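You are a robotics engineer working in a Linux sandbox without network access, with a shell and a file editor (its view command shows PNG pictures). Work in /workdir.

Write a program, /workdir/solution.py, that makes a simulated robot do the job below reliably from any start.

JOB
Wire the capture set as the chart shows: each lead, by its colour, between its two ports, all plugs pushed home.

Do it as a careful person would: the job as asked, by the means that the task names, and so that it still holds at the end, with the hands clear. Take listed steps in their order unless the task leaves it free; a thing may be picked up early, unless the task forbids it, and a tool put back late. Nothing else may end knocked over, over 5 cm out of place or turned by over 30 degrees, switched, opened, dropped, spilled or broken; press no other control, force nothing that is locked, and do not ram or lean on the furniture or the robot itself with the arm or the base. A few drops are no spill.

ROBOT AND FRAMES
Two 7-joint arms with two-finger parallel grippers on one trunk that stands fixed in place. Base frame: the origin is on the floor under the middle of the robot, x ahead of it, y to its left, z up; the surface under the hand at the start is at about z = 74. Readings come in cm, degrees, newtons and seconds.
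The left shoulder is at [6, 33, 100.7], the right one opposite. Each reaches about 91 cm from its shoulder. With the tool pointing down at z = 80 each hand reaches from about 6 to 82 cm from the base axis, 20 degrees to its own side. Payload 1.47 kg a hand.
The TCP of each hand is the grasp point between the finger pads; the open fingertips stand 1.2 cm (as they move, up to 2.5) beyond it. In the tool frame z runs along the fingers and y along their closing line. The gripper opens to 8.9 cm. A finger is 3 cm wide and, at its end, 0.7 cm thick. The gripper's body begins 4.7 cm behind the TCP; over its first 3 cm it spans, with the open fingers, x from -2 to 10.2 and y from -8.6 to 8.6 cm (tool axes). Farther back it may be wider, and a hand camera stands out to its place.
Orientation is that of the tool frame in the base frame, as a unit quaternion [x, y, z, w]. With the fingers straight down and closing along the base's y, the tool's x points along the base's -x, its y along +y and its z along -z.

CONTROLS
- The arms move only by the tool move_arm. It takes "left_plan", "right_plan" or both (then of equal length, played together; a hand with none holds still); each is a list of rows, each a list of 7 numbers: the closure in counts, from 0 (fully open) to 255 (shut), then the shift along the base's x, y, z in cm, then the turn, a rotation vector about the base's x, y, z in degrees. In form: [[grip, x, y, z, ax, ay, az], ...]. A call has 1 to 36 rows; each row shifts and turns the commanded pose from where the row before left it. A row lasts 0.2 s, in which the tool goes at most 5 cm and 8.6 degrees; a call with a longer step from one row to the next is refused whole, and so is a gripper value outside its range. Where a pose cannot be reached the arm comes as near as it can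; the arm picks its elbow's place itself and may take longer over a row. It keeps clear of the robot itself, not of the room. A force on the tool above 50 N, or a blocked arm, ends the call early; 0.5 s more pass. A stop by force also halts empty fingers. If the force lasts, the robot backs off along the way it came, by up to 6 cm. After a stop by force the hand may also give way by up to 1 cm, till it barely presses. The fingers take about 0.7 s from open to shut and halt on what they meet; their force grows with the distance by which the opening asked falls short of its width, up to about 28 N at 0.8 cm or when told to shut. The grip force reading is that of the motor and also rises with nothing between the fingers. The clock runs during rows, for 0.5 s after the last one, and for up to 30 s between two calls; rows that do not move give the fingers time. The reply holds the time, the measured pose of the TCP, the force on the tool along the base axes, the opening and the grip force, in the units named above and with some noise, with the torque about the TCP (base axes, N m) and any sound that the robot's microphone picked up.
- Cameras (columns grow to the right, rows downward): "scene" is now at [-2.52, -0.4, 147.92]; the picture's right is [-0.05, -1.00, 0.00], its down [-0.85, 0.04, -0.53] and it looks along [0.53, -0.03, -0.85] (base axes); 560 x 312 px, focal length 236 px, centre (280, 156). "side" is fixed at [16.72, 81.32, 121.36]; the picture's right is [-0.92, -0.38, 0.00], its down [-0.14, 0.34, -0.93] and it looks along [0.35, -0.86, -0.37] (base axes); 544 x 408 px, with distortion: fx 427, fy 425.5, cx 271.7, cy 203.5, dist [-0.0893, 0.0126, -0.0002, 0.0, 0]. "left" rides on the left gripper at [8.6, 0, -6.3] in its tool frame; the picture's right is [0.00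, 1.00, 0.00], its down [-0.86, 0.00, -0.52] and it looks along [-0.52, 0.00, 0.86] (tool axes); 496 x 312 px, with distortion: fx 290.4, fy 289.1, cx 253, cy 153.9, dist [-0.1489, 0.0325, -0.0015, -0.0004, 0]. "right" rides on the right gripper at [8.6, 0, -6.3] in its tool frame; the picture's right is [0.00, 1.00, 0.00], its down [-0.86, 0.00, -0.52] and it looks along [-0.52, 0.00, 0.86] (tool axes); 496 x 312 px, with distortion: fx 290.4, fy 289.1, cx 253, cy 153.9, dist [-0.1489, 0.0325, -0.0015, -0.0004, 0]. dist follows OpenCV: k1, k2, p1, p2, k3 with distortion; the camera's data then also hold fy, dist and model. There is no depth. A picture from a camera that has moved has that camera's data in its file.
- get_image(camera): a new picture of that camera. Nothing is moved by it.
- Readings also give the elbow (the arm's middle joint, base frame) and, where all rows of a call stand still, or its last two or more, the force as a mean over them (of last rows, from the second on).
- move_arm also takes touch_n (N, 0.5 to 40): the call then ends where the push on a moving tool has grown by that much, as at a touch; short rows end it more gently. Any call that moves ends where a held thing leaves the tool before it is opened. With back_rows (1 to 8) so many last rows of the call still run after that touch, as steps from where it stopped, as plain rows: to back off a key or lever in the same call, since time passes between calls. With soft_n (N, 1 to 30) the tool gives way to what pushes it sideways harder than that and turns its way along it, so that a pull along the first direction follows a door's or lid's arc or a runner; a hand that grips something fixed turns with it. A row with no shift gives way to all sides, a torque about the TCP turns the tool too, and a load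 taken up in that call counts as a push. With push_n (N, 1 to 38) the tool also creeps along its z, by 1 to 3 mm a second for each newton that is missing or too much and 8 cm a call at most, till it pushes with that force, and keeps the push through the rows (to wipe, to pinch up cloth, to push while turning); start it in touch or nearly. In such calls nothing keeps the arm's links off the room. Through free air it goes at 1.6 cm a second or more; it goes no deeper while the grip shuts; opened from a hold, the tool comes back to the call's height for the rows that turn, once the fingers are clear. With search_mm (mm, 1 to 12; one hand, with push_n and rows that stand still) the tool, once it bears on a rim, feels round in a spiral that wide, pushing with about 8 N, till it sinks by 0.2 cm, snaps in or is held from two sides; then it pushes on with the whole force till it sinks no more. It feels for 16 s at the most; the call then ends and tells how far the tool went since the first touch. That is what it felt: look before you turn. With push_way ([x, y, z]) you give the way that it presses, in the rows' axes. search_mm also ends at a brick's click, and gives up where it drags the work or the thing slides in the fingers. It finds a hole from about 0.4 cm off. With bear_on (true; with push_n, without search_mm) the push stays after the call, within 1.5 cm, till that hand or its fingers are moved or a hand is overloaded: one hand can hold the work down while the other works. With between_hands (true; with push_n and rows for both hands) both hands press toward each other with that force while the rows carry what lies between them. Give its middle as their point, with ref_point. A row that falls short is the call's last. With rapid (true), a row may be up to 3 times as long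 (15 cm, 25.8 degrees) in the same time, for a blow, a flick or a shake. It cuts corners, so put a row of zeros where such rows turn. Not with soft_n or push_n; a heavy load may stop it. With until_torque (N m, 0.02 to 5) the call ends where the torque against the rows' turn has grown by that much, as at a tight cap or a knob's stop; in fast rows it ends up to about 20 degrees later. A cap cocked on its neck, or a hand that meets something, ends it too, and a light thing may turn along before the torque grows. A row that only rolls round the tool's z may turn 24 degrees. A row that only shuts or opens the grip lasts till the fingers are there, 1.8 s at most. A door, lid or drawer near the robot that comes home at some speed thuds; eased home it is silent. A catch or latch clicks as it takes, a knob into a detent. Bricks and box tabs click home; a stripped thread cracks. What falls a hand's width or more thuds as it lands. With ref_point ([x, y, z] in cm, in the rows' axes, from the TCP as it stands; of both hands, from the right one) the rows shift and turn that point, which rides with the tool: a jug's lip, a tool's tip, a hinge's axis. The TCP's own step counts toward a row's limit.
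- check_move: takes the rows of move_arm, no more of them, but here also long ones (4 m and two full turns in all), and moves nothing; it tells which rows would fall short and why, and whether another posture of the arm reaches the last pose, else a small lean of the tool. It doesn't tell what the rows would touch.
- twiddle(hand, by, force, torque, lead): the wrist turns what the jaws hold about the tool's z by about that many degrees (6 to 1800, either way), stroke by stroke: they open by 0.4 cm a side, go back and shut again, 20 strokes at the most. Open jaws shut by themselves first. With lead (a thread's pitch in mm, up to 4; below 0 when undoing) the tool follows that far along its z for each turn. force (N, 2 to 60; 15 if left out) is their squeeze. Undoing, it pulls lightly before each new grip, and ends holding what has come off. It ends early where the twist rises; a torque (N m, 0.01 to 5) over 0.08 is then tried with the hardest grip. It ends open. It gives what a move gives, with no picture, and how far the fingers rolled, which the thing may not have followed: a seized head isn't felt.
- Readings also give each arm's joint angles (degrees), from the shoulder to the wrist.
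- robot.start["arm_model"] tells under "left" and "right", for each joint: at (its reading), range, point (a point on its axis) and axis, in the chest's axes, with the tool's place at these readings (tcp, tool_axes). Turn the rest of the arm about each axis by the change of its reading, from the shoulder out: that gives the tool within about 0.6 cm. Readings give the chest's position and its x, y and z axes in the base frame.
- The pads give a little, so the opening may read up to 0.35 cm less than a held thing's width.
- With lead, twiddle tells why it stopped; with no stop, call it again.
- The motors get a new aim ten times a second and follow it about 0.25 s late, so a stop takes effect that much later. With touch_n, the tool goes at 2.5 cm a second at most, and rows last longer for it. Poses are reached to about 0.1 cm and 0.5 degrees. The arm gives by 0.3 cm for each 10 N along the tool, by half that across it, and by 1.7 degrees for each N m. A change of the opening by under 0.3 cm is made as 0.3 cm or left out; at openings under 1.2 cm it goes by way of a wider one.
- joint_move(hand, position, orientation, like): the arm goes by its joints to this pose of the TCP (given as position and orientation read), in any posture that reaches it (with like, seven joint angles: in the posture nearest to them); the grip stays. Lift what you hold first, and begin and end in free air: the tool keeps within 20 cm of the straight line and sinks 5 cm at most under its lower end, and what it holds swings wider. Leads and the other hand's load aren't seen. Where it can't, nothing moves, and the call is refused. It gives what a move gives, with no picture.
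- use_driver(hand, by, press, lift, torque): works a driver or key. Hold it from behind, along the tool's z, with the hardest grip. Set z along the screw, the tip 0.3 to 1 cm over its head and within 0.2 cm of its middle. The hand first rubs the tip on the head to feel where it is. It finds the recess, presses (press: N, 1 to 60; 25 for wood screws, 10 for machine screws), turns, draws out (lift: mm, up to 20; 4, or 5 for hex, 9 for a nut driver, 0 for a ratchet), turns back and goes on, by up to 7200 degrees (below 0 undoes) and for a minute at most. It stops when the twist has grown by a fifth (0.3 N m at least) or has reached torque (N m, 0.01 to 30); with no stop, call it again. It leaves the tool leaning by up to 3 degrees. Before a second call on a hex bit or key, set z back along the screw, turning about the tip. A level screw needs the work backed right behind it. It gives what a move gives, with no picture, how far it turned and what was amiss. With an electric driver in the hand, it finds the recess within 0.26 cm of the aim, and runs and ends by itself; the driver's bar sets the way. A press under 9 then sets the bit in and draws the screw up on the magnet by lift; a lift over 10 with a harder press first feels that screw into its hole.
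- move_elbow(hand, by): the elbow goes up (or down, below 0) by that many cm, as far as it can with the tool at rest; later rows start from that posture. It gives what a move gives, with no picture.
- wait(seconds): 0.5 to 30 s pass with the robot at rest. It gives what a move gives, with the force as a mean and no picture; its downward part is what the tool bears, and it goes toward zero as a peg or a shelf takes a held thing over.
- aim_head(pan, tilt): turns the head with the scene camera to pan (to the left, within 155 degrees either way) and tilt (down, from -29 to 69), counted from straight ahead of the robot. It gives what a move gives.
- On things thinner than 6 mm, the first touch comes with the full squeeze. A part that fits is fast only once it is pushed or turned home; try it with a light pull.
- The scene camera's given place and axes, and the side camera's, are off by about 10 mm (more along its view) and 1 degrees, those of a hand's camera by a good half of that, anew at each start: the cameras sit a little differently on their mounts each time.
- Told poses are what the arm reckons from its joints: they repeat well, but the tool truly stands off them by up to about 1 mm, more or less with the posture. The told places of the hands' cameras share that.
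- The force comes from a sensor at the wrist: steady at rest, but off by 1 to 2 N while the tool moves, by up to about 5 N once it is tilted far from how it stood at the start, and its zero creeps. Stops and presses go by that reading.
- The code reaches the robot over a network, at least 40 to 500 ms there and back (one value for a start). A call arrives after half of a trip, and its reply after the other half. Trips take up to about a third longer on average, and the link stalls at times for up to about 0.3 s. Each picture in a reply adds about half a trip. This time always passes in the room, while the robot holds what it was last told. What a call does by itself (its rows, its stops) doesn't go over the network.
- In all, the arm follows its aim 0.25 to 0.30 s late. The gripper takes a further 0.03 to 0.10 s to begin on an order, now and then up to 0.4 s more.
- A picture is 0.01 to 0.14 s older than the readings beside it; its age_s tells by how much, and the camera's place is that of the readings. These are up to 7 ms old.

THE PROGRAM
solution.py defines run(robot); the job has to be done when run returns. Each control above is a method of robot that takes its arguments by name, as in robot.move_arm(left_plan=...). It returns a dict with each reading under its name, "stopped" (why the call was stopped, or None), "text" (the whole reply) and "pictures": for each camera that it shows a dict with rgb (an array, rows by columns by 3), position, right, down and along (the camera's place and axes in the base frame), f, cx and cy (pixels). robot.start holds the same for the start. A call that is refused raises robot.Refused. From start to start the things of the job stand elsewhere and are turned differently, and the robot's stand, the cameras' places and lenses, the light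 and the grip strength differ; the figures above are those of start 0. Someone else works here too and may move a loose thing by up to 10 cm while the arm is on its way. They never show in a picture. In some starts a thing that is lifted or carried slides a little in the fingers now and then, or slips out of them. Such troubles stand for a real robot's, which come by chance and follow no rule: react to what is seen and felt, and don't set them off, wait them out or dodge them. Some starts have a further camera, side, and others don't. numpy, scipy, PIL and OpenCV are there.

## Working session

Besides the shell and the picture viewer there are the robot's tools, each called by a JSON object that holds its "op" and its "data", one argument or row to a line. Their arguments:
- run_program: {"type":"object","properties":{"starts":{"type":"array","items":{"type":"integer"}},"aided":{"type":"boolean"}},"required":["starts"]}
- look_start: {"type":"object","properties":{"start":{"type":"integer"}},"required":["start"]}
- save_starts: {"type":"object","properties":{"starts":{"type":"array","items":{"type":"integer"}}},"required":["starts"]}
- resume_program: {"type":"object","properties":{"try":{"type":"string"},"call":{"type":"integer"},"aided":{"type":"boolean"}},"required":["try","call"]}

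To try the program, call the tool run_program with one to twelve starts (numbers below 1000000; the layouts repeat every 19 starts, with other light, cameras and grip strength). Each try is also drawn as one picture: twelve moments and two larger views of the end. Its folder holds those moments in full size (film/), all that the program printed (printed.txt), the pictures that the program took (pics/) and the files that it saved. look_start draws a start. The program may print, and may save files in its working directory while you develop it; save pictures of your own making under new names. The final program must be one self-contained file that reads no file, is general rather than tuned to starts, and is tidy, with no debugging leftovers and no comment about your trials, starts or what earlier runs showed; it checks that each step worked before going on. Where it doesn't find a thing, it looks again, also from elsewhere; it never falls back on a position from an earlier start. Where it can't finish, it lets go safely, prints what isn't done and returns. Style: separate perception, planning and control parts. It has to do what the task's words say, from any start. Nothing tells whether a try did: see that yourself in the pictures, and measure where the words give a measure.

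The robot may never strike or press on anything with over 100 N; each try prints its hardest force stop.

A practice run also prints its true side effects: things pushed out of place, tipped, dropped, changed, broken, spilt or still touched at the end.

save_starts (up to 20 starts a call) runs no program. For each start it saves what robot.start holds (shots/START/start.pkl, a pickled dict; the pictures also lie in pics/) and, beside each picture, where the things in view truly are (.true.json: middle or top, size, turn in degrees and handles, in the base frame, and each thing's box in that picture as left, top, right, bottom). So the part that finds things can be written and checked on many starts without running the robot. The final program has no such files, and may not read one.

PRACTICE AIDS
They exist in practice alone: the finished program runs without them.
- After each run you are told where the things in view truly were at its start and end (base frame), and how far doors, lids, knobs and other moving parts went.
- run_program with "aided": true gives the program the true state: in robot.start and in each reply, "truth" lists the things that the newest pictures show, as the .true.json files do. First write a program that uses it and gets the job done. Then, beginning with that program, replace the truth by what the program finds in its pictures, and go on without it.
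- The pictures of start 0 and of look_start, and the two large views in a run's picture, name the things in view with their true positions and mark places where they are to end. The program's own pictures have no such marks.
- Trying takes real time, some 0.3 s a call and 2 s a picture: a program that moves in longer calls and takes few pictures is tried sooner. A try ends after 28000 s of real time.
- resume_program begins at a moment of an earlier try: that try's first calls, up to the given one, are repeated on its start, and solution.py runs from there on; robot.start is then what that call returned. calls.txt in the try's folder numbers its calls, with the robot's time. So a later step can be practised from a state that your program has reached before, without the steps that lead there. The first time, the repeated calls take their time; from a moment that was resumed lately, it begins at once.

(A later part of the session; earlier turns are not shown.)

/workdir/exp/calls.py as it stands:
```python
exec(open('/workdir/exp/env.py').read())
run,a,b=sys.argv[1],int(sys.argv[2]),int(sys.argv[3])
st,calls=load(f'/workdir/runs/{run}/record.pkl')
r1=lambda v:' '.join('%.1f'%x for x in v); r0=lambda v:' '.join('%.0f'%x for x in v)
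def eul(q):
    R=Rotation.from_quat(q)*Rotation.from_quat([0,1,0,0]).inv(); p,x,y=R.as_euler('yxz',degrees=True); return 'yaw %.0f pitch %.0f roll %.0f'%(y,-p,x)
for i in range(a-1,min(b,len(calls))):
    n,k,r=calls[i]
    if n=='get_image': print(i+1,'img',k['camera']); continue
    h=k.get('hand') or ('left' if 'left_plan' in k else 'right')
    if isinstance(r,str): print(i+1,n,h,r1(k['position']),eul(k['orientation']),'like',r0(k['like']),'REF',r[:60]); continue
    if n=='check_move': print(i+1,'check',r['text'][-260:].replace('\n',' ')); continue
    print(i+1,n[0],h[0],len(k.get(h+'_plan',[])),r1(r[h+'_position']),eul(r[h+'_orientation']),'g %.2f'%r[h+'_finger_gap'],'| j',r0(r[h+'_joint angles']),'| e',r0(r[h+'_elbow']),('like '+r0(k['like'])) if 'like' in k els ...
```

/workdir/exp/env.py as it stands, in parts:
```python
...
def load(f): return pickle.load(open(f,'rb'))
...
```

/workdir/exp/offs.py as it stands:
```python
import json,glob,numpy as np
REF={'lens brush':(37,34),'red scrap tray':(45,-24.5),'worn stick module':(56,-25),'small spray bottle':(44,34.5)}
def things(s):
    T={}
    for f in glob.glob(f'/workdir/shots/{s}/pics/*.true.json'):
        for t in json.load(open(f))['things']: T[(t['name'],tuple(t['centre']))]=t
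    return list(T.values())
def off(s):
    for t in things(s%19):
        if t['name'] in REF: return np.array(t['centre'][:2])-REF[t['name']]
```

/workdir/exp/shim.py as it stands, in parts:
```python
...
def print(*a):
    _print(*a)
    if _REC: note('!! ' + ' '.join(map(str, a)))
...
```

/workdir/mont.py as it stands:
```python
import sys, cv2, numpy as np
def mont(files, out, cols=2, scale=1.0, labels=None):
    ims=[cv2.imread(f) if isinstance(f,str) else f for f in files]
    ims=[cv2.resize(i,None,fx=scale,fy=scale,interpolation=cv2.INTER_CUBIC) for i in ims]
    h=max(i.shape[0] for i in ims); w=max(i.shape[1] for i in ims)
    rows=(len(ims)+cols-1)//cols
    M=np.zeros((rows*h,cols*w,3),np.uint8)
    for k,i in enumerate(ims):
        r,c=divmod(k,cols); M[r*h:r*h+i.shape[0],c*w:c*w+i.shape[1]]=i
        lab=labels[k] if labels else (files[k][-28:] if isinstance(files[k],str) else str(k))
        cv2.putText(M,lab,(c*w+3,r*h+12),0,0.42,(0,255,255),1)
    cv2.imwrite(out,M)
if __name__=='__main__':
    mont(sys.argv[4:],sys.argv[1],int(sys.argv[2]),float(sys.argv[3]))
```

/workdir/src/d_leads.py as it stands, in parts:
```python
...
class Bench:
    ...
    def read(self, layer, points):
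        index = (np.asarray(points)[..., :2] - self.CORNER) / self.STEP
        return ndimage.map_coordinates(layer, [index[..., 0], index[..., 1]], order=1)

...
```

View /workdir/v/a.png

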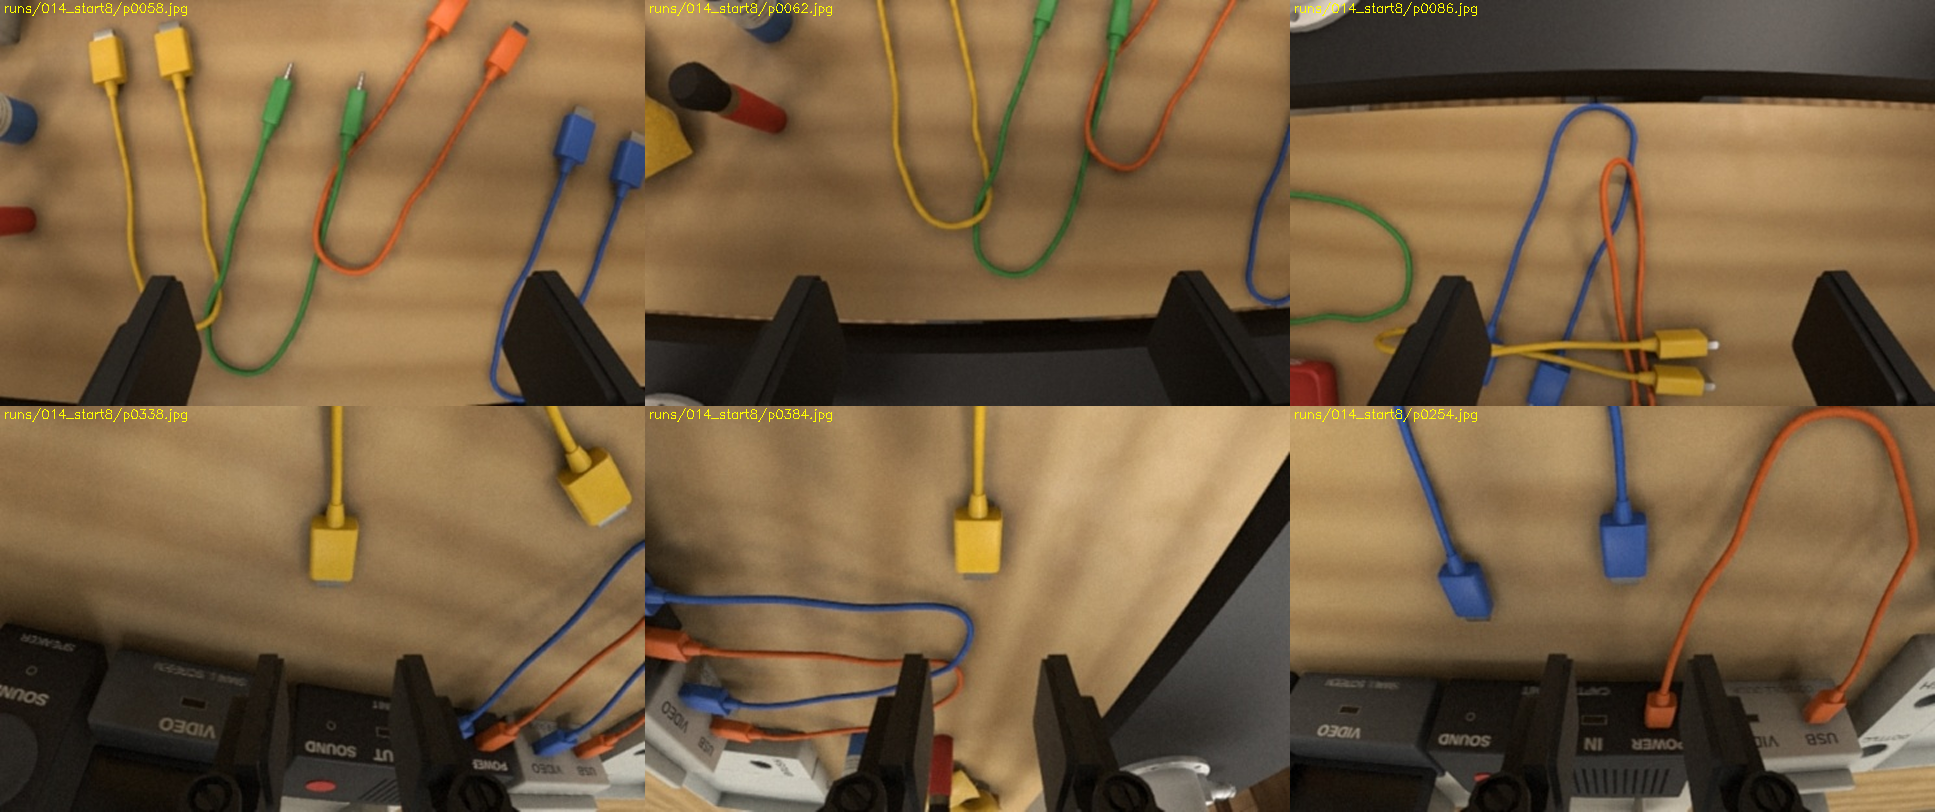

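```bash
cd /workdir && cat runs/016_start14/printed.txt | cut -c1-200 | head -30; cat runs/017_start2/printed.txt | cut -c1-200 | head -30
```

```text
[([47.9, 23.4, 77.5], -90.0, 90)] [-0.5  0.   0. ]
[-1.12 -0.01 -0.01] [-1. -1. -1.] -0.05  
[-1.1   0.04 -0.02] [-3. -1. -2.] 0.01  
[-1.05  0.05 -0.04] [-4.  0. -1.] 0.05  
[-0.95  0.02 -0.15] [-5. -1. -1.] 0.05  
[-0.93  0.02 -0.16] [-7. -2.  0.] 0.03  
[-0.87 -0.01 -0.13] [-7. -0. -0.] 0.05  [([48.3, 23.4, 77.2], -90.0, 89)]
[-0.85 -0.01 -0.13] [-9. -1.  0.] 0.07  
[-0.71  0.01 -0.13] [-10.  -2.   1.] 0.09  
[-0.71 -0.01 -0.13] [-10.   1.  -1.] 0.13  
[-0.65  0.   -0.15] [-13.  -2.   2.] 0.12  
[-0.61 -0.02 -0.13] [-14.  -0.   0.] 0.18  
[-0.57 -0.03 -0.12] [-15.  -1.   1.] 0.21  [([48.5, 23.4, 77.3], -90.0, 88)]
[-0.21 -0.06 -0.13] [-11.   3.  -2.] 0.16 snap 
[-0.2  -0.03 -0.13] [-16.  -4.   2.] 0.15  
[-0.19 -0.04 -0.12] [-16.  -1.  -0.] 0.16  
[-0.19 -0.04 -0.12] [-18.  -1.   1.] 0.21  
[-0.18 -0.04 -0.11] [-21.  -1.   1.] 0.21  
[-0.17 -0.05 -0.11] [-22.  -1.   1.] 0.25  [([48.9, 23.4, 77.3], -90.0, 88)]
[-0.17 -0.04 -0.1 ] [-23.  -1.   0.] 0.27  
[-0.14 -0.04 -0.1 ] [-25.  -1.   1.] 0.32  
[-0.14 -0.04 -0.1 ] [-27.  -1.   1.] 0.35  
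[-0.13 -0.04 -0.09] [-29.  -2.   2.] 0.37  
[([49.0, 23.4, 77.3], -90.0, 87)]
end 345.5 33
[([47.5, 13.5, 77.4], -90.0, 90)] [-0.5  0.2 -0.3]
[-1.24 -0.12  0.01] [ 0. -0.  0.] -0.07  
[-1.03 -0.15  0.02] [-0.  0.  0.] -0.08  
[-0.93 -0.03 -0.03] [ 0. -0.  0.] -0.07  
[-0.76 -0.06  0.07] [-1. -0. -0.] -0.02  
[-0.67 -0.07 -0.04] [-3. -0. -2.] 0.03  
[-0.63 -0.06 -0.05] [-5.  1.  1.] 0.01  [([48.2, 13.6, 77.2], -90.0, 89)]
[-0.57 -0.07 -0.04] [-6.  1.  0.] 0.05  
[-0.52 -0.05 -0.03] [-8.  0.  1.] 0.11  
[-0.41 -0.02 -0.05] [-9.  0.  1.] 0.09  
[-0.33 -0.03 -0.02] [-12.   0.   3.] 0.13  
[-0.29 -0.03 -0.  ] [-13.   0.   2.] 0.19  
[-0.27 -0.02 -0.02] [-14.  -0.   1.] 0.24  [([48.5, 13.6, 77.3], -90.0, 88)]
[ 0.12  0.   -0.05] [-9. -1. -3.] 0.19 snap 
[ 0.12 -0.01 -0.05] [-14.   1.   2.] 0.15  
[ 0.13  0.   -0.04] [-15.  -0.   1.] 0.22  
[ 0.14  0.   -0.04] [-16.  -0.  -0.] 0.24  
[ 0.15 -0.01 -0.03] [-21.   1.   2.] 0.25  
[ 0.15 -0.01 -0.03] [-23.   1.   2.] 0.26  [([48.9, 13.6, 77.3], -90.0, 87)]
[ 0.16 -0.01 -0.01] [-24.  -1.  -0.] 0.31  
[ 0.17 -0.03 -0.01] [-27.   0.   3.] 0.32  
[ 0.2  -0.03 -0.01] [-29.   0.   0.] 0.4  
[ 0.32 -0.02 -0.06] [-29.   0.   0.] 0.44  
[([48.9, 13.6, 77.3], -90.0, 88)]
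end 288.1 33
```

```bash
cd /workdir && for s in 11 12; do echo == $s; grep -v truth runs/014_start$s/notes.txt | grep -v -e ' seat ' -e ' gap [12]' -e ' home ' -e ' down ' | cut -c1-190; done
```

```text
== 11
  46   69.0 face 60.02 table 73.88 z 77.12 y [ 13.43   8.58   2.48  -1.72  -5.92 -10.07 -19.27 -29.47]
  50   76.2 survey o:[[46, -14, -24], [48, -9, -24]] y:[[46, 3, 12], [45, 8, 12]] g:[[55, -18, 6], [54, -13, 6]] b:[[54, -27, -6], [53, -32, -12]]
  54   81.8 cross ('green', 'orange') 0.60 0.50
  54   81.8 7.13 1871 ((1, 21), (3, 16), (2, 2), (3, -2), (0, 13), (0, -2), (2, -2), (1, 8), (1, -2))
  54   81.8 == CARRY yellow -> [ 36.52 -36.47] -90
  62   98.0 pinch right [27.37  1.66 74.18] 96.85 2.20 0.00 -0.09 -96.85
  68  107.0 gap 0.31
  79  136.2 survey o:[[46, -14, -24], [48, -9, -24]] y:[[33, -54, -90], [41, -53, -96]] g:[[55, -13, 12], [55, -17, 12]] b:[[54, -27, -6], [54, -32, -6]]
  79  136.2 6.09 752 ((3, 16), (2, 2), (3, -2), (0, 13), (0, -2), (2, -2), (1, 8), (1, -2))
  79  136.2 == CARRY blue -> [32.02  4.53] 0.0
  82  145.5 pinch right [ 35.76 -27.41  74.18] -98.94 2.20 0.00 -0.17 8.94
  88  154.0 gap 0.27
  99  179.7 survey o:[[46, -14, -24], [48, -9, -24]] y:[[33, -54, -90], [41, -53, -96]] g:[[55, -18, 6], [54, -13, 6]] b:[[50, 0, 0], [49, 8, -6]]
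  99  179.7 4.85 453 ((3, -2), (0, 17), (2, -2), (0, 13), (0, -2), (1, 8), (1, -2))
  99  179.7 == PLUG blue [49.7  0. ] 0 -> -1.7
 103  190.3 fit right [49.65 -0.05 74.48] 0.77 0.01 [-0.05 -0.05  0.  ]
 110  203.9 push [57.72 -1.63 79.74] snap [0.83, 0.05, 0.2] ): it sank and bears again, or is held fro
 120  217.6 survey o:[[46, -14, -24], [48, -9, -24]] y:[[33, -54, -90], [41, -53, -96]] g:[[55, -18, 6], [54, -13, 6]] b:[[60, -2, 0], [50, 9, 36]]
 120  217.6 == PLUG blue [50.5  9. ] 36 -> 8.6
 129  233.0 fit left [50.53  8.88 74.48] 32.87 0.04 [ 0.03 -0.12  0.  ]
 136  251.9 push [57.95  8.67 79.86] snap [0.97, 0.09, 0.37] : it sank and bears again, or is held from
 146  262.6 survey o:[[47, -14, -24], [48, -9, -24]] y:[[33, -54, -90], [41, -53, -96]] g:[[56, -18, 6], [55, -13, 6]]
 146  262.6 4.89 344 ((2, 2), (0, -2), (2, -2), (1, 8), (1, -2))
 146  262.6 == CARRY green -> [ 32.02 -23.47] 0.0
 148  267.4 REFUSED joint_move it found no way there; nothing moved
 148  267.4 !! Setback: the right arm found no way: it found no way there; nothing moved.
 154  275.7 survey o:[[46, -14, -24], [48, -9, -24]] y:[[33, -54, -90], [41, -53, -96]] g:[[54, -13, 6], [55, -18, 6]]
 154  275.7 5.08 269 ((0, 17), (2, -2), (0, 13), (0, -2), (1, 8), (1, -2))
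 154  275.7 == CARRY orange -> [32.02  6.53] 0.0
 157  282.7 pinch right [30.61 -4.79 74.18] -117.60 2.20 0.00 -0.17 27.60
 163  291.0 gap 0.27
 174  315.8 survey o:[[49, 12, 0], [50, 3, 0]] y:[[33, -54, -90], [41, -53, -96]] g:[[55, -18, 6], [54, -13, 6]]
 174  315.8 4.07 150 ((2, -2), (0, 13), (0, -2), (1, 8), (1, -2))
 174  315.8 == PLUG green [ 55.1 -17.8] 6 -> -29.5
 178  325.7 fit right [ 55.15 -17.68  74.48] 8.36 0.00 [0.05 0.12 0.  ]
 185  339.6 push [ 57.72 -29.48  79.56] snap [1.11, 0.01, 0.09] ): it sank and bears again, or is held fro
 195  353.3 survey o:[[48, 12, 0], [50, 3, 0]] y:[[33, -54, -90], [41, -53, -96]] g:[[56, -15, 102], [60, -31, 0]]
 195  353.3 == PLUG green [ 56.2 -15.5] 102 -> -10.1
 199  359.2 fit right [ 56.2  -15.38  74.48] 101.54 0.03 [-0.    0.12  0.  ]
 201  361.8 !! Setback: the fingers met something beside the plug.
 208  370.4 survey o:[[50, 3, 0], [49, 12, 0]] y:[[33, -54, -90], [41, -53, -96]] g:[[56, -15, 102], [60, -30, 0]]
 208  370.4 == PLUG green [ 56.2 -15.3] 102 -> -10.1
 212  376.3 fit right [ 56.2  -15.4   74.48] 101.70 0.02 [ 0.  -0.1  0. ]
 214  378.9 !! Setback: the fingers met something beside the plug.
 221  387.0 survey o:[[50, 3, 0], [48, 12, 0]] y:[[33, -54, -90], [41, -53, -96]] g:[[56, -15, 102], [60, -30, 0]]
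 221  387.0 == PLUG green [ 56.2 -15.3] 102 -> -10.1
 225  393.6 fit right [ 56.19 -15.37  74.48] 101.53 0.02 [-0.01 -0.07  0.  ]
 227  396.5 !! Setback: the fingers met something beside the plug.
 234  405.6 survey o:[[50, 3, 0], [49, 12, 0]] y:[[33, -54, -90], [41, -53, -96]] g:[[60, -30, 0], [56, -15, 102]]
 234  405.6 == PLUG green [ 56.2 -15.3] 102 -> -10.1
 238  411.3 fit right [ 56.22 -15.38  74.48] 101.60 0.02 [ 0.02 -0.08  0.  ]
 240  413.8 !! Setback: the fingers met something beside the plug.
 247  422.3 survey o:[[50, 3, 0], [49, 12, 0]] y:[[33, -54, -90], [41, -53, -96]] g:[[60, -30, 0], [56, -15, 102]]
 247  422.3 == PLUG green [ 56.2 -15.3] 102 -> -10.1
 251  428.1 fit right [ 56.19 -15.37  74.48] 101.70 0.02 [-0.01 -0.07  0.  ]
 253  430.8 !! Setback: the fingers met something beside the plug.
 256  438.7 !! Not done: leads not wired: orange, yellow, green.
== 12
  46   72.2 face 49.98 table 73.87 z 77.10 y [ 28.27  23.47  17.37  13.17   9.02   4.77  -4.38 -14.58]
  50   77.6 survey o:[[43, 4, 12], [46, 0, 18]] y:[[44, 18, 18], [43, 23, 24]] g:[[44, 11, -12], [43, 8, -6]] b:[[42, -15, -30], [45, -10, -36]]
  54   83.4 cross ('blue', 'orange') 0.00 0.00
  58   88.0 cross ('green', 'yellow') 0.80 0.00
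  58   88.0 9.27 1666 ((0, 20), (3, 21), (2, 4), (2, -2), (1, -2), (0, 16), (0, -2), (3, 15), (3, -2))
  58   88.0 == CARRY orange -> [ 29.48 -21.58] -90
  70  114.0 pinch right [31.5  -5.89 74.17] 214.11 1.40 4.00 1.63 145.89
  76  123.0 gap 0.32
  87  152.5 survey o:[[30, -42, -90], [19, -20, 174]] y:[[44, 18, 18], [43, 23, 24]] g:[[44, 12, -6], [43, 9, 0]] b:[[46, -10, -54], [42, -13, -60]]
  87  152.5 8.57 675 ((0, 20), (3, 21), (2, 4), (2, -2), (1, -2), (0, 16), (0, -2), (3, 15), (3, -2))
  87  152.5 == CARRY orange -> [ 29.48 -21.58] -90
  90  162.9 pinch right [ 29.97 -21.78  74.17] 319.16 2.20 8.00 2.91 40.84
  96  172.2 gap 0.28
 104  199.1 HEARD thud, thud
 107  201.0 survey o:[[20, -17, -132], [25, -18, -102]] y:[[44, 18, 18], [43, 23, 24]] g:[[44, 12, -6], [43, 9, -6]] b:[[42, -13, -60], [46, -10, -54]]
 107  201.0 9.37 1671 ((3, 21), (0, 20), (2, 4), (2, -2), (1, -2), (0, 16), (0, -2), (3, 15), (3, -2))
 107  201.0 == CARRY blue -> [ 26.48 -47.58] 90
 110  211.2 pinch right [32.36  2.16 74.17] -132.95 2.20 0.00 -0.16 -227.05
 116  222.1 gap 0.32
 127  251.2 survey o:[[20, -17, -132], [25, -18, -96]] y:[[44, 18, 18], [43, 23, 24]] g:[[43, 9, 0], [44, 12, -6]] b:[[31, -30, 90], [22, -30, 84]]
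 127  251.2 8.32 814 ((0, 20), (2, 4), (2, -2), (1, -2), (0, 16), (0, -2), (3, 15), (3, -2))
 127  251.2 == CARRY orange -> [ 29.48 -21.58] -90
 130  260.9 !! Setback: the lead has been moved.
 136  270.4 survey o:[[20, -17, -132], [25, -19, -96]] y:[[43, 23, 18], [44, 18, 18]] g:[[44, 11, -12], [43, 9, -6]] b:[[22, -30, 84], [31, -30, 90]]
 136  270.4 9.13 1041 ((0, 20), (2, 4), (2, -2), (1, -2), (0, 16), (0, -2), (3, 15), (3, -2))
 136  270.4 == CARRY orange -> [ 29.48 -21.58] -90
 139  281.1 pinch right [33.42 -6.52 74.17] -1.12 1.80 0.00 -0.26 1.12
 145  294.1 gap 0.00
 145  294.1 !! Setback: the fingers did not get the cable alone.
 153  303.8 survey o:[[20, -18, -132], [24, -19, -96]] y:[[43, 23, 24], [44, 18, 18]] g:[[43, 8, -6], [44, 11, -12]] b:[[31, -31, 90], [22, -30, 90]]
 153  303.8 9.91 1300 ((0, 20), (2, 4), (2, -2), (1, -2), (0, 16), (0, -2), (3, 15), (3, -2))
 153  303.8 == CARRY orange -> [ 29.48 -21.58] -90
 156  311.4 pinch right [34.06 -7.26 74.17] -9.17 1.80 0.00 -0.12 9.17
 162  320.6 gap 0.32
 173  348.0 survey o:[[24, -39, -84], [30, -38, -42]] y:[[43, 23, 24], [44, 18, 18]] g:[[44, 12, -6], [43, 9, 0]] b:[[31, -30, 90], [22, -30, 84]]
 179  359.4 REFUSED joint_move it found no way there; nothing moved
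 179  359.4 !! Setback: the left arm found no way: it found no way there; nothing moved.
 187  368.7 survey o:[[25, -39, -84], [30, -38, -42]] y:[[43, 23, 24], [44, 18, 18]] g:[[44, 12, -6], [43, 9, 0]] b:[[31, -30, 90], [22, -30, 90]]
 188  368.7 REFUSED joint_move it found no way there; nothing moved
 188  368.7 !! Setback: the left arm found no way: it found no way there; nothing moved.
 193  373.9 survey o:[[25, -39, -84], [30, -38, -36]] y:[[43, 23, 24], [44, 18, 18]] g:[[43, 9, 0], [44, 12, -6]] b:[[31, -30, 90], [22, -30, 90]]
 194  373.9 REFUSED joint_move it found no way there; nothing moved
 194  373.9 !! Setback: the left arm found no way: it found no way there; nothing moved.
 201  381.5 survey o:[[25, -39, -84], [30, -38, -42]] y:[[43, 23, 24], [44, 18, 18]] g:[[44, 12, -6], [43, 9, 0]] b:[[31, -30, 90], [22, -30, 90]]
 202  381.5 REFUSED joint_move it found no way there; nothing moved
 202  381.5 !! Setback: the left arm found no way: it found no way there; nothing moved.
 207  386.6 survey o:[[25, -39, -84], [30, -38, -42]] y:[[43, 23, 24], [44, 18, 18]] g:[[44, 12, -6], [43, 9, 0]] b:[[31, -30, 90], [22, -30, 90]]
 208  386.6 REFUSED joint_move it found no way there; nothing moved
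 208  386.6 !! Setback: the left arm found no way: it found no way there; nothing moved.
 212  394.1 !! Not done: leads not wired: orange, yellow, green, blue.
```

```bash
cd /workdir && grep -H cross runs/014_start*/notes.txt runs/013*/notes.txt | awk '$2<80' | cut -c1-120; f=$(grep -H cross runs/014_start*/notes.txt | awk '$2<80{sub("notes.txt:","",$1); printf "%sp%04d.jpg ", $1,$2}'); python3 mont.py v/a.png 4 1.0 $f
```

```text
runs/014_start11/notes.txt:  54   81.8 cross ('green', 'orange') 0.60 0.50
runs/014_start12/notes.txt:  54   83.4 cross ('blue', 'orange') 0.00 0.00
runs/014_start12/notes.txt:  58   88.0 cross ('green', 'yellow') 0.80 0.00
runs/014_start14/notes.txt:  54   93.8 cross ('blue', 'orange') 0.00 0.70
runs/014_start14/notes.txt:  58  101.2 cross ('green', 'yellow') 0.36 0.50
runs/014_start2/notes.txt:  58   92.5 cross ('green', 'orange') 0.78 0.00
runs/014_start4/notes.txt:  60  112.9 cross ('green', 'yellow') 0.50 0.50
runs/014_start7/notes.txt:  60  107.5 cross ('green', 'yellow') 0.40 0.00
runs/014_start8/notes.txt:  58   82.4 cross ('green', 'orange') 0.00 0.00
runs/014_start8/notes.txt:  62   87.8 cross ('green', 'yellow') 0.00 0.00
```

View /workdir/v/a.png

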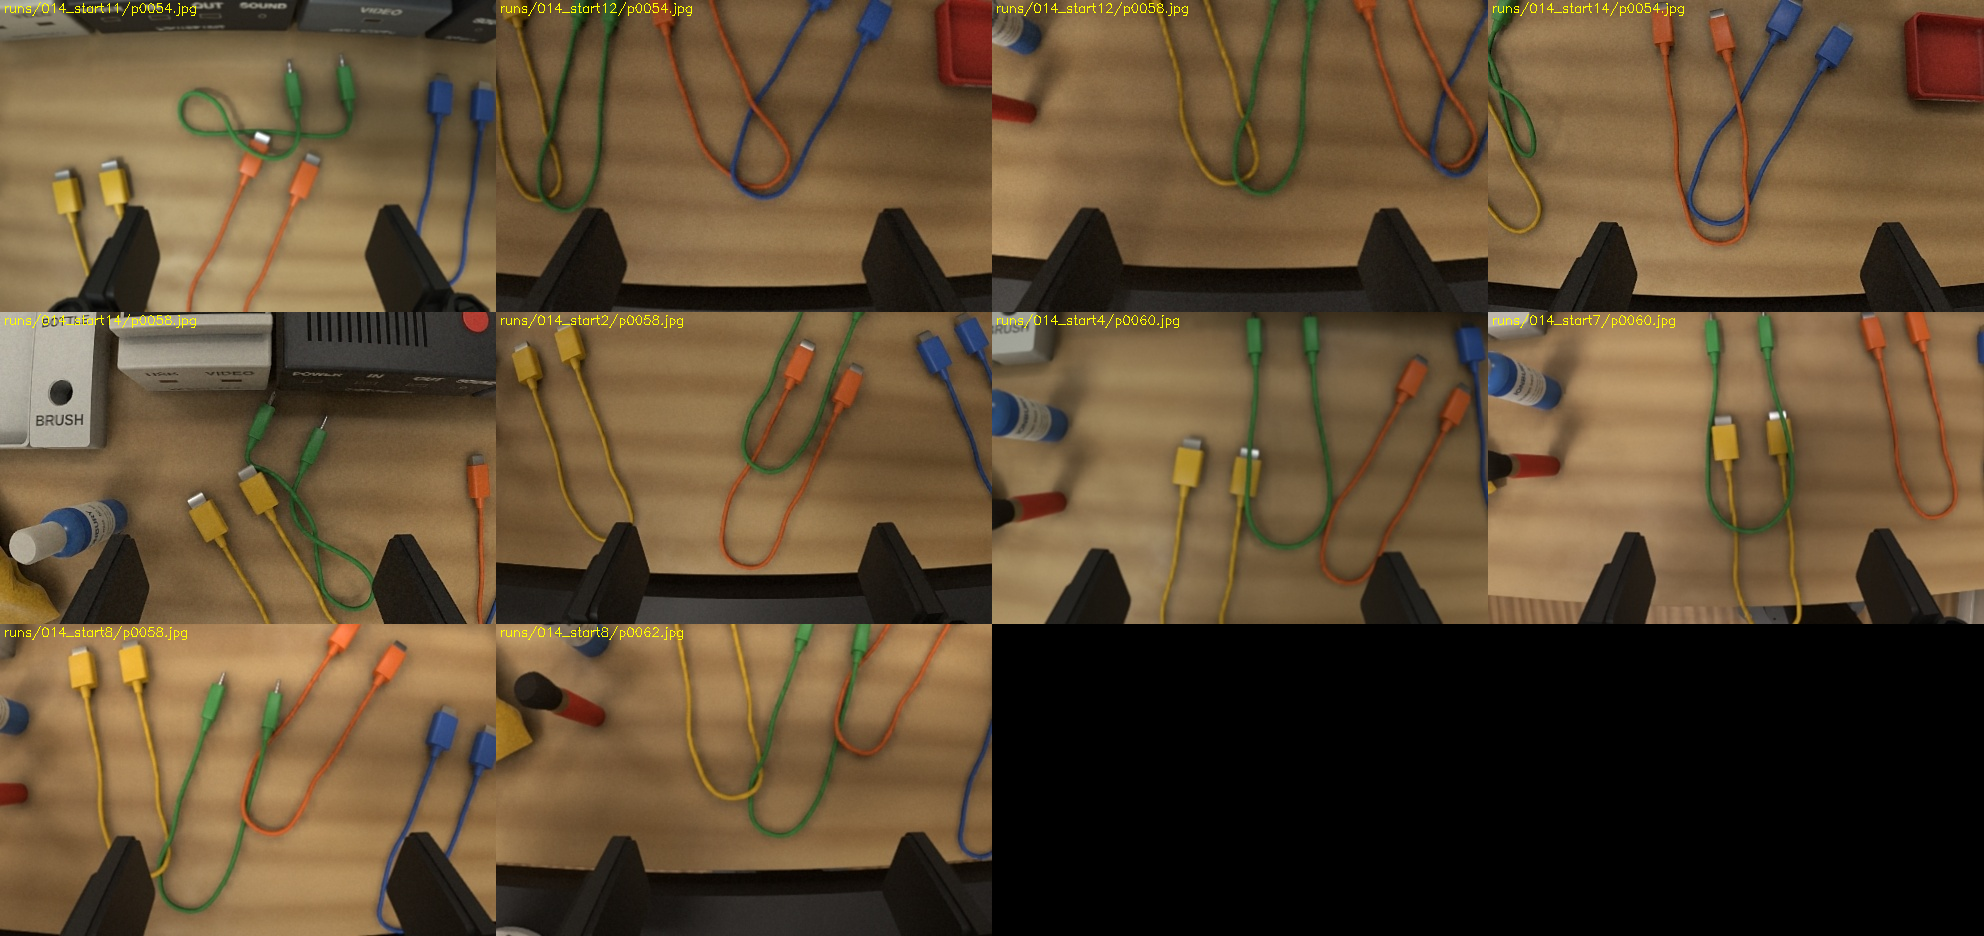

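```bash
cd /workdir && ls shots/15/pics; python3 mont.py v/a.png 4 1.0 $(for s in 0 6 10 15 16 18; do echo shots/$s/pics/000_left.png shots/$s/pics/000_right.png; done)
```

```text
000_left.json
000_left.png
000_left.true.json
000_right.json
000_right.png
000_right.true.json
000_scene.json
000_scene.png
000_scene.true.json
000_side.json
000_side.png
000_side.true.json
```

View /workdir/v/a.png

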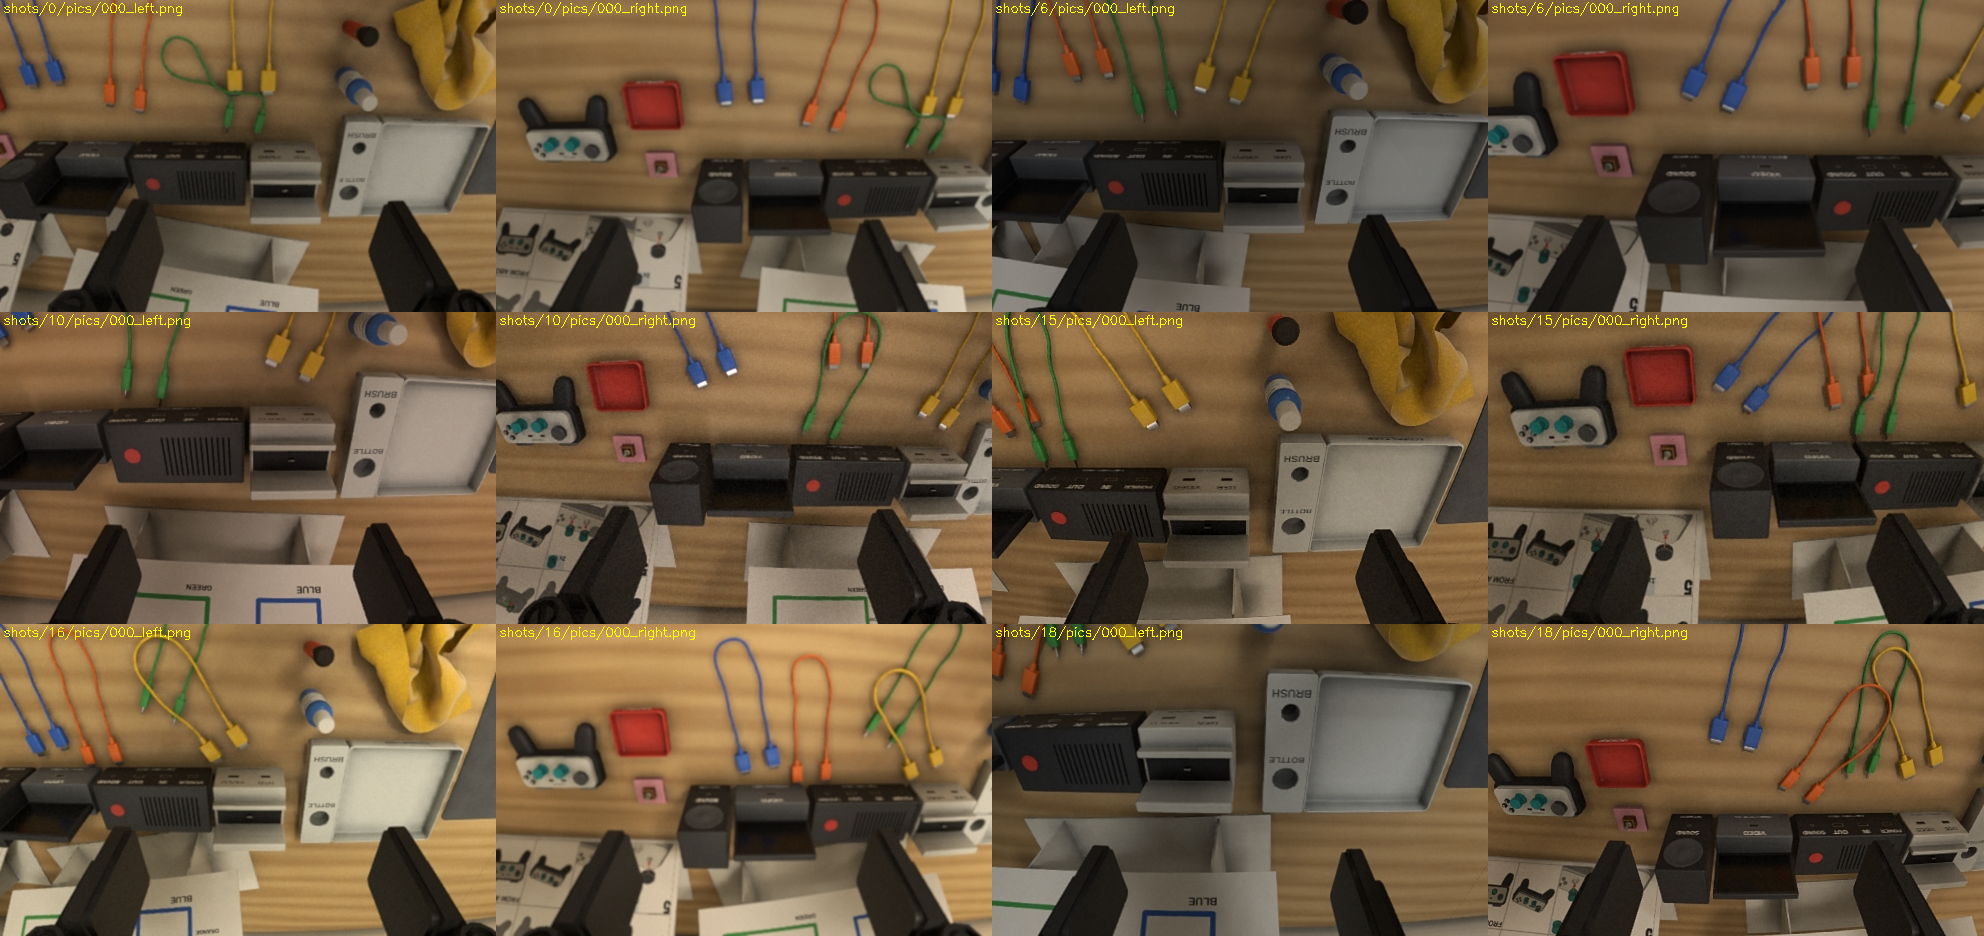

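```bash
cd /workdir && python3 exp/calls.py 014_start12 91 105 | cut -c1-200; python3 - <<'E'
exec(open('/workdir/exp/env.py').read())
st,calls=load('/workdir/runs/014_start12/record.pkl')
print(calls[103][2]['text'][:1500])
E
python3 mont.py v/a.png 4 1.0 runs/014_start12/p0085.jpg runs/014_start12/p0089.jpg runs/014_start12/p0105.jpg runs/014_start12/p0107.jpg runs/014_start12/p0125.jpg runs/014_start12/p0130.jpg runs/014_start12/p0138.jpg runs/014_start12/p0171.jpg; ls runs/014_start12 | tr '\n' ' '
```

```text
91 check every row is in reach
92 m r 2 29.9 -21.8 84.5 yaw -44 pitch -0 roll -0 g 2.17 | j 41 -32 -18 167 -13 45 -101 | e -1 -42 128  
93 m r 3 30.0 -21.8 78.9 yaw -41 pitch 0 roll 0 g 2.17 | j 42 -19 -21 170 -14 28 -105 | e 4 -38 130  
94 m r 10 30.0 -21.7 76.5 yaw -41 pitch -0 roll -0 g 2.17 | j 44 -12 -22 170 -12 21 -106 | e 7 -35 130   10 (right hand): the force on the tool changed by as much as
95 m r 1 30.0 -21.7 76.6 yaw -41 pitch -0 roll -0 g 2.17 | j 44 -12 -22 170 -12 22 -106 | e 6 -35 130  
96 m r 2 30.0 -21.7 76.6 yaw -40 pitch -0 roll -0 g 0.28 | j 44 -12 -22 170 -12 22 -106 | e 6 -35 130  
97 m r 19 26.6 -27.4 109.9 yaw -41 pitch -0 roll -0 g 0.28 | j 39 -53 -12 134 -10 98 -109 | e -9 -46 122  
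98 m r 16 29.5 -44.6 109.8 yaw -0 pitch -0 roll -0 g 0.28 | j 48 -63 -35 127 -33 108 -160 | e -8 -53 118  
99 m r 34 29.4 -19.6 76.8 yaw -0 pitch 0 roll 0 g 0.28 | j 72 -15 -50 168 -30 24 -130 | e 8 -38 130  
100 m r 2 29.4 -19.6 76.8 yaw -0 pitch 0 roll 0 g 2.20 | j 72 -15 -50 168 -30 24 -130 | e 8 -38 130  
101 m r 2 29.4 -19.6 79.9 yaw -0 pitch 0 roll 0 g 2.20 | j 68 -25 -46 168 -32 35 -128 | e 6 -43 129  
102 m r 5 29.4 -19.6 92.8 yaw -0 pitch 0 roll 0 g 2.20 | j 66 -47 -32 156 -25 67 -127 | e 1 -51 124  
103 j r 0 27.4 -17.4 105.8 yaw 180 pitch -34 roll -0 g 2.20 | j 93 -69 -16 154 -49 91 85 | e 9 -58 116 like 90 -68 -14 154 -47 89 83 
104 m r 2 27.4 -17.4 105.8 yaw 180 pitch -34 roll -0 g 0.00 | j 93 -69 -16 154 -49 91 85 | e 9 -58 116  
105 img right
clock: 199.1
left_position: [27.0, 42.01, 136.0]
left_orientation: [-0.574, 0.819, -0.002, -0.001]
left_contact_force: [0.1, -0.1, 0.0]
left_mean force: [0.07, -0.27, -0.05]
left_moment: [0.0, 0.01, -0.01]
left_finger_gap: 8.89
left_grasp_force: 0.1
left_joint angles: [5.0, -15.9, -16.0, 57.8, -6.1, 137.4, -124.9]
left_elbow: [2.89, 34.71, 130.31]
right_position: [27.38, -17.36, 105.78]
right_orientation: [0.956, -0.001, 0.294, -0.001]
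right_contact_force: [0.0, 0.2, 0.6]
right_mean force: [0.04, 0.23, 0.58]
right_moment: [0.0, 0.05, -0.04]
right_finger_gap: 0.0
right_grasp_force: 22.6
right_joint angles: [93.4, -69.0, -15.8, 154.1, -49.0, 91.3, 85.0]
right_elbow: [8.91, -58.39, 115.9]
right joints allow a turn about the tool's z of: [190.0, -290.0]
chest position: [0.0, -0.01, 100.71]
chest axes: [[1.0, 0.0, 0.0], [0.0, 1.0, 0.0], [0.0, 0.0, 1.0]]
head pan, tilt: [-3.2, 60.2]
heard: thud, thud
calls.txt film film.png notes.txt p0004.jpg p0006.jpg p0008.jpg p0010.jpg p0018.jpg p0021.jpg p0025.jpg p0029.jpg p0033.jpg p0037.jpg p0040.jpg p0042.jpg p0044.jpg p0046.jpg p0048.jpg p0050.jpg p0054.jpg p0058.jpg p0062.jpg p0066.jpg p0070.jpg p0085.jpg p0087.jpg p0090.jpg p0105.jpg p0107.jpg p0110.jpg p0125.jpg p0127.jpg p0130.jpg p0134.jpg p0136.jpg p0139.jpg p0151.jpg p0153.jpg p0156.jpg p0171.jpg p0173.jpg p0176.jpg p0178.jpg p0185.jpg p0187.jpg p0191.jpg p0193.jpg p0199.jpg p0201.jpg p0205.jpg p0207.jpg pics printed.txt record.pkl solution.py [ WARN:0@0.008] global loadsave.cpp:275 findDecoder imread_('runs/014_start12/p0089.jpg'): can't open/read file: check file path/integrity
[ WARN:0@0.011] global loadsave.cpp:275 findDecoder imread_('runs/014_start12/p0138.jpg'): can't open/read file: check file path/integrity
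Traceback (most recent call last):
  File "/workdir/mont.py", line 14, in <module>
    mont(sys.argv[4:],sys.argv[1],int(sys.argv[2]),float(sys.argv[3]))
    ~~~~^^^^^^^^^^^^^^^^^^^^^^^^^^^^^^^^^^^^^^^^^^^^^^^^^^^^^^^^^^^^^^
  File "/workdir/mont.py", line 4, in mont
    ims=[cv2.resize(i,None,fx=scale,fy=scale,interpolation=cv2.INTER_CUBIC) for i in ims]
         ~~~~~~~~~~^^^^^^^^^^^^^^^^^^^^^^^^^^^^^^^^^^^^^^^^^^^^^^^^^^^^^^^^
cv2.error: OpenCV(4.12.0) /io/opencv/modules/imgproc/src/resize.cpp:4208: error: (-215:Assertion failed) !ssize.empty() in function 'resize'
```

View /workdir/v/a.png

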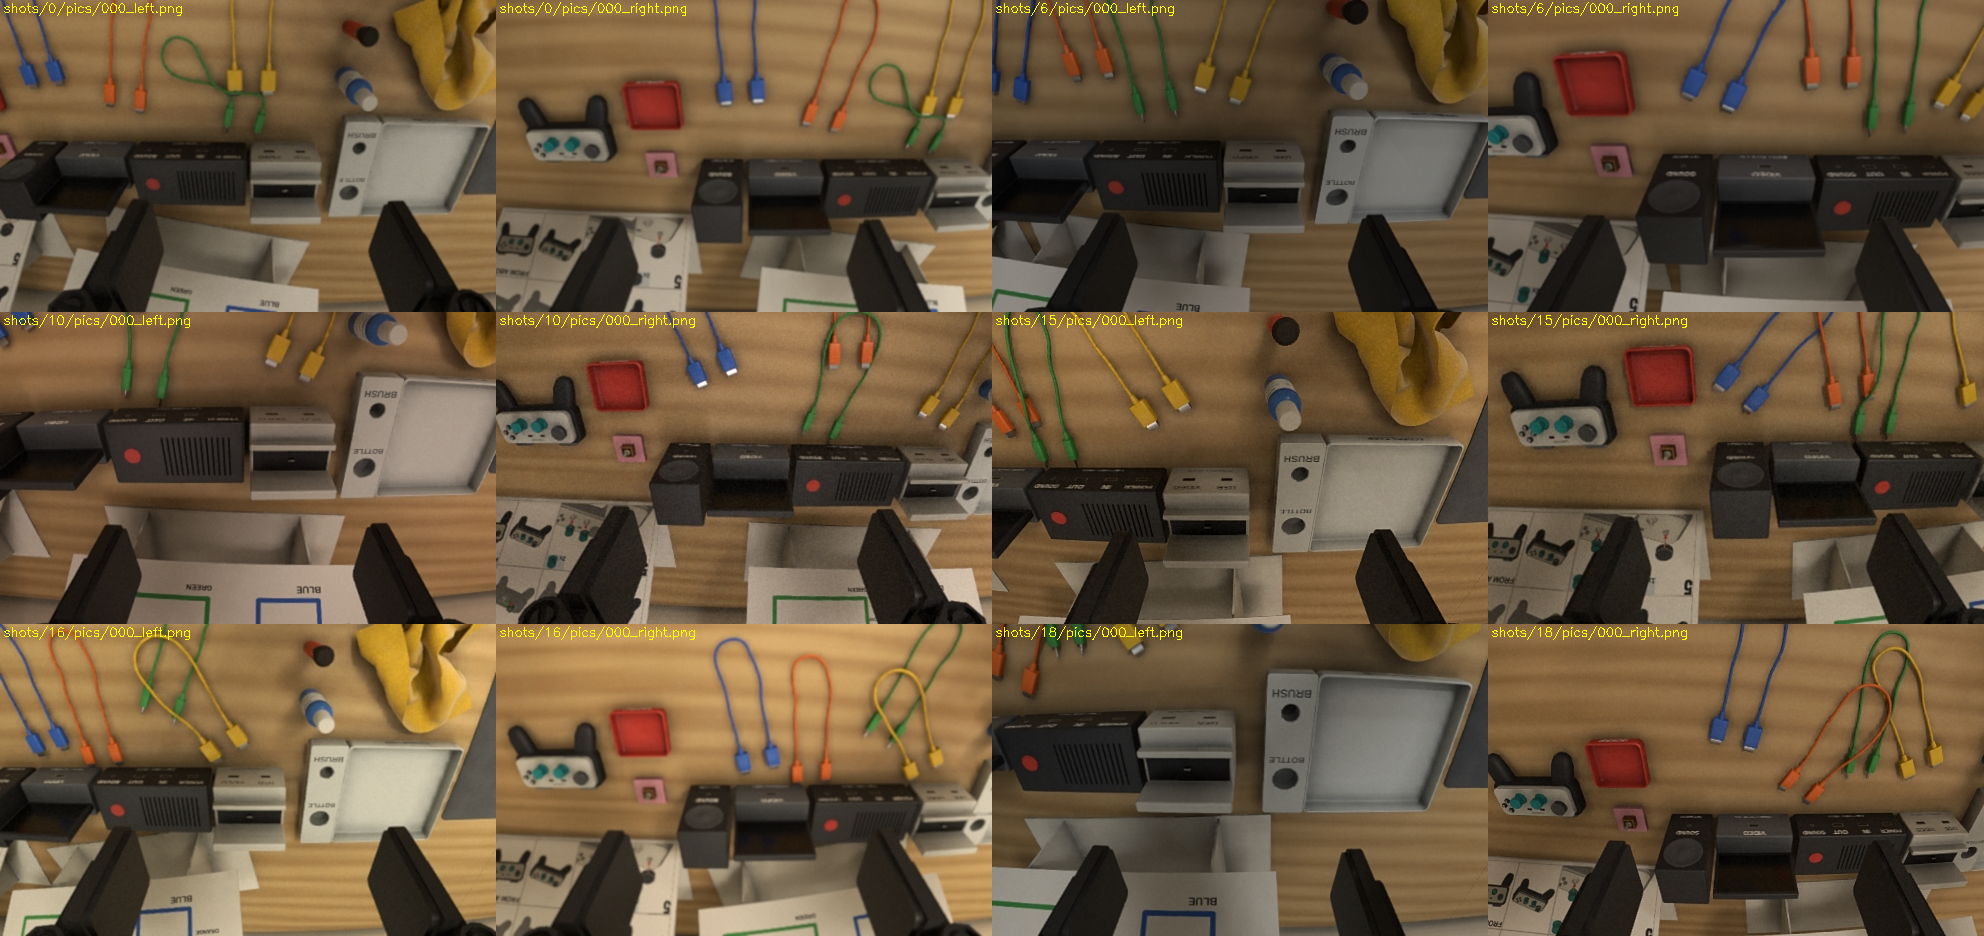

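```bash
cd /workdir && r=runs/014_start12; python3 mont.py v/a.png 4 1.0 $r/p0085.jpg $r/p0090.jpg $r/p0105.jpg $r/p0107.jpg $r/p0125.jpg $r/p0130.jpg $r/p0139.jpg $r/p0171.jpg
```

```text
(no output)
```

View /workdir/v/a.png

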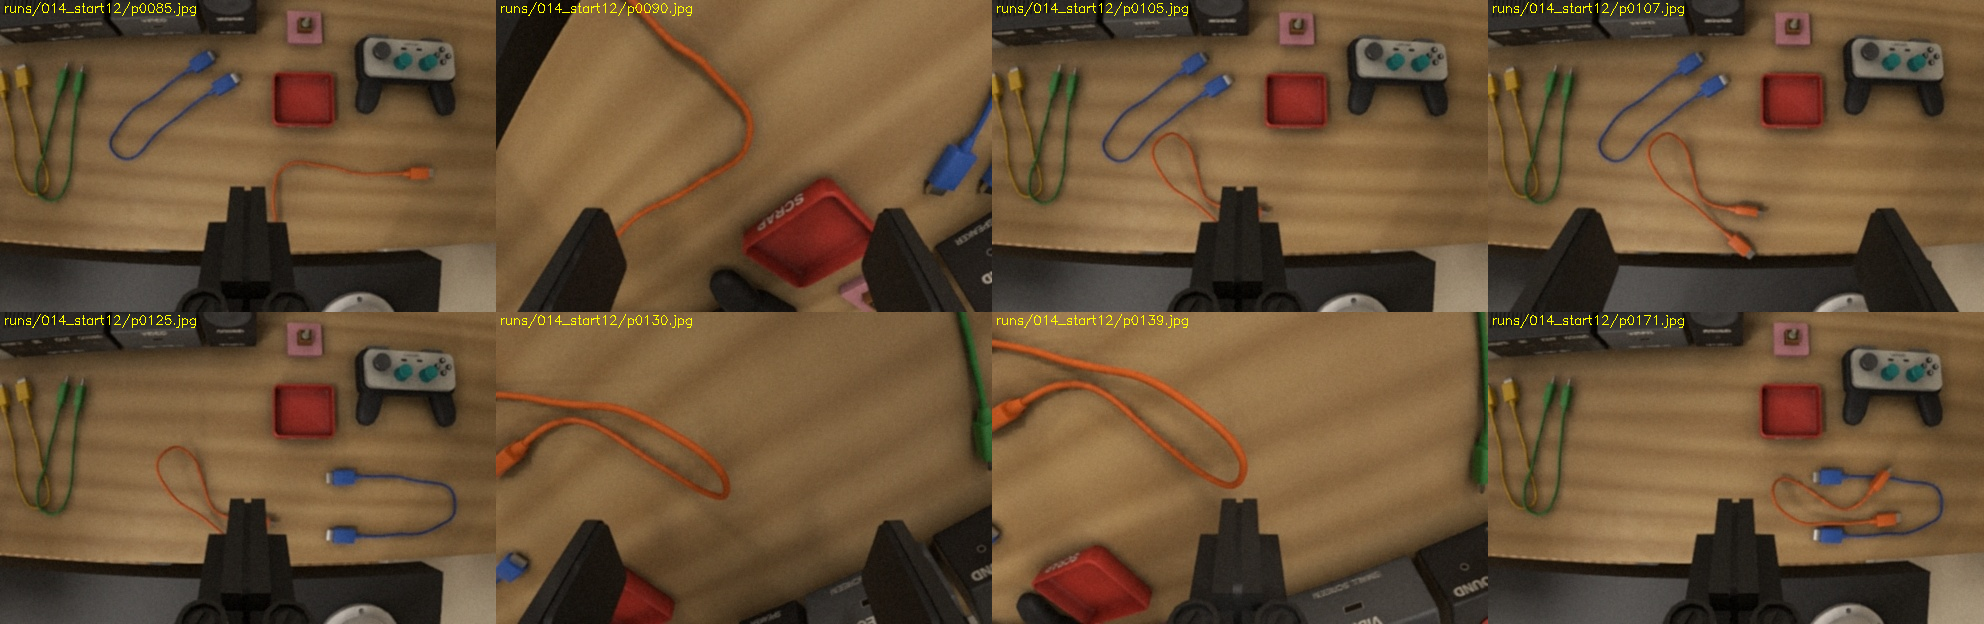

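```bash
cd /workdir && r=runs/014_start0; ls $r | tr '\n' ' '; python3 mont.py v/a.png 4 1.0 $r/p0018.jpg $r/p0021.jpg $r/p0024.jpg runs/014_start2/p0018.jpg runs/014_start4/p0018.jpg runs/014_start7/p0018.jpg runs/014_start11/p0018.jpg runs/014_start14/p0018.jpg
```

```text
calls.txt film film.png notes.txt p0004.jpg p0006.jpg p0008.jpg p0010.jpg p0018.jpg p0020.jpg p0022.jpg p0024.jpg pics printed.txt record.pkl solution.py [ WARN:0@0.008] global loadsave.cpp:275 findDecoder imread_('runs/014_start0/p0021.jpg'): can't open/read file: check file path/integrity
Traceback (most recent call last):
  File "/workdir/mont.py", line 14, in <module>
    mont(sys.argv[4:],sys.argv[1],int(sys.argv[2]),float(sys.argv[3]))
    ~~~~^^^^^^^^^^^^^^^^^^^^^^^^^^^^^^^^^^^^^^^^^^^^^^^^^^^^^^^^^^^^^^
  File "/workdir/mont.py", line 4, in mont
    ims=[cv2.resize(i,None,fx=scale,fy=scale,interpolation=cv2.INTER_CUBIC) for i in ims]
         ~~~~~~~~~~^^^^^^^^^^^^^^^^^^^^^^^^^^^^^^^^^^^^^^^^^^^^^^^^^^^^^^^^
cv2.error: OpenCV(4.12.0) /io/opencv/modules/imgproc/src/resize.cpp:4208: error: (-215:Assertion failed) !ssize.empty() in function 'resize'
```

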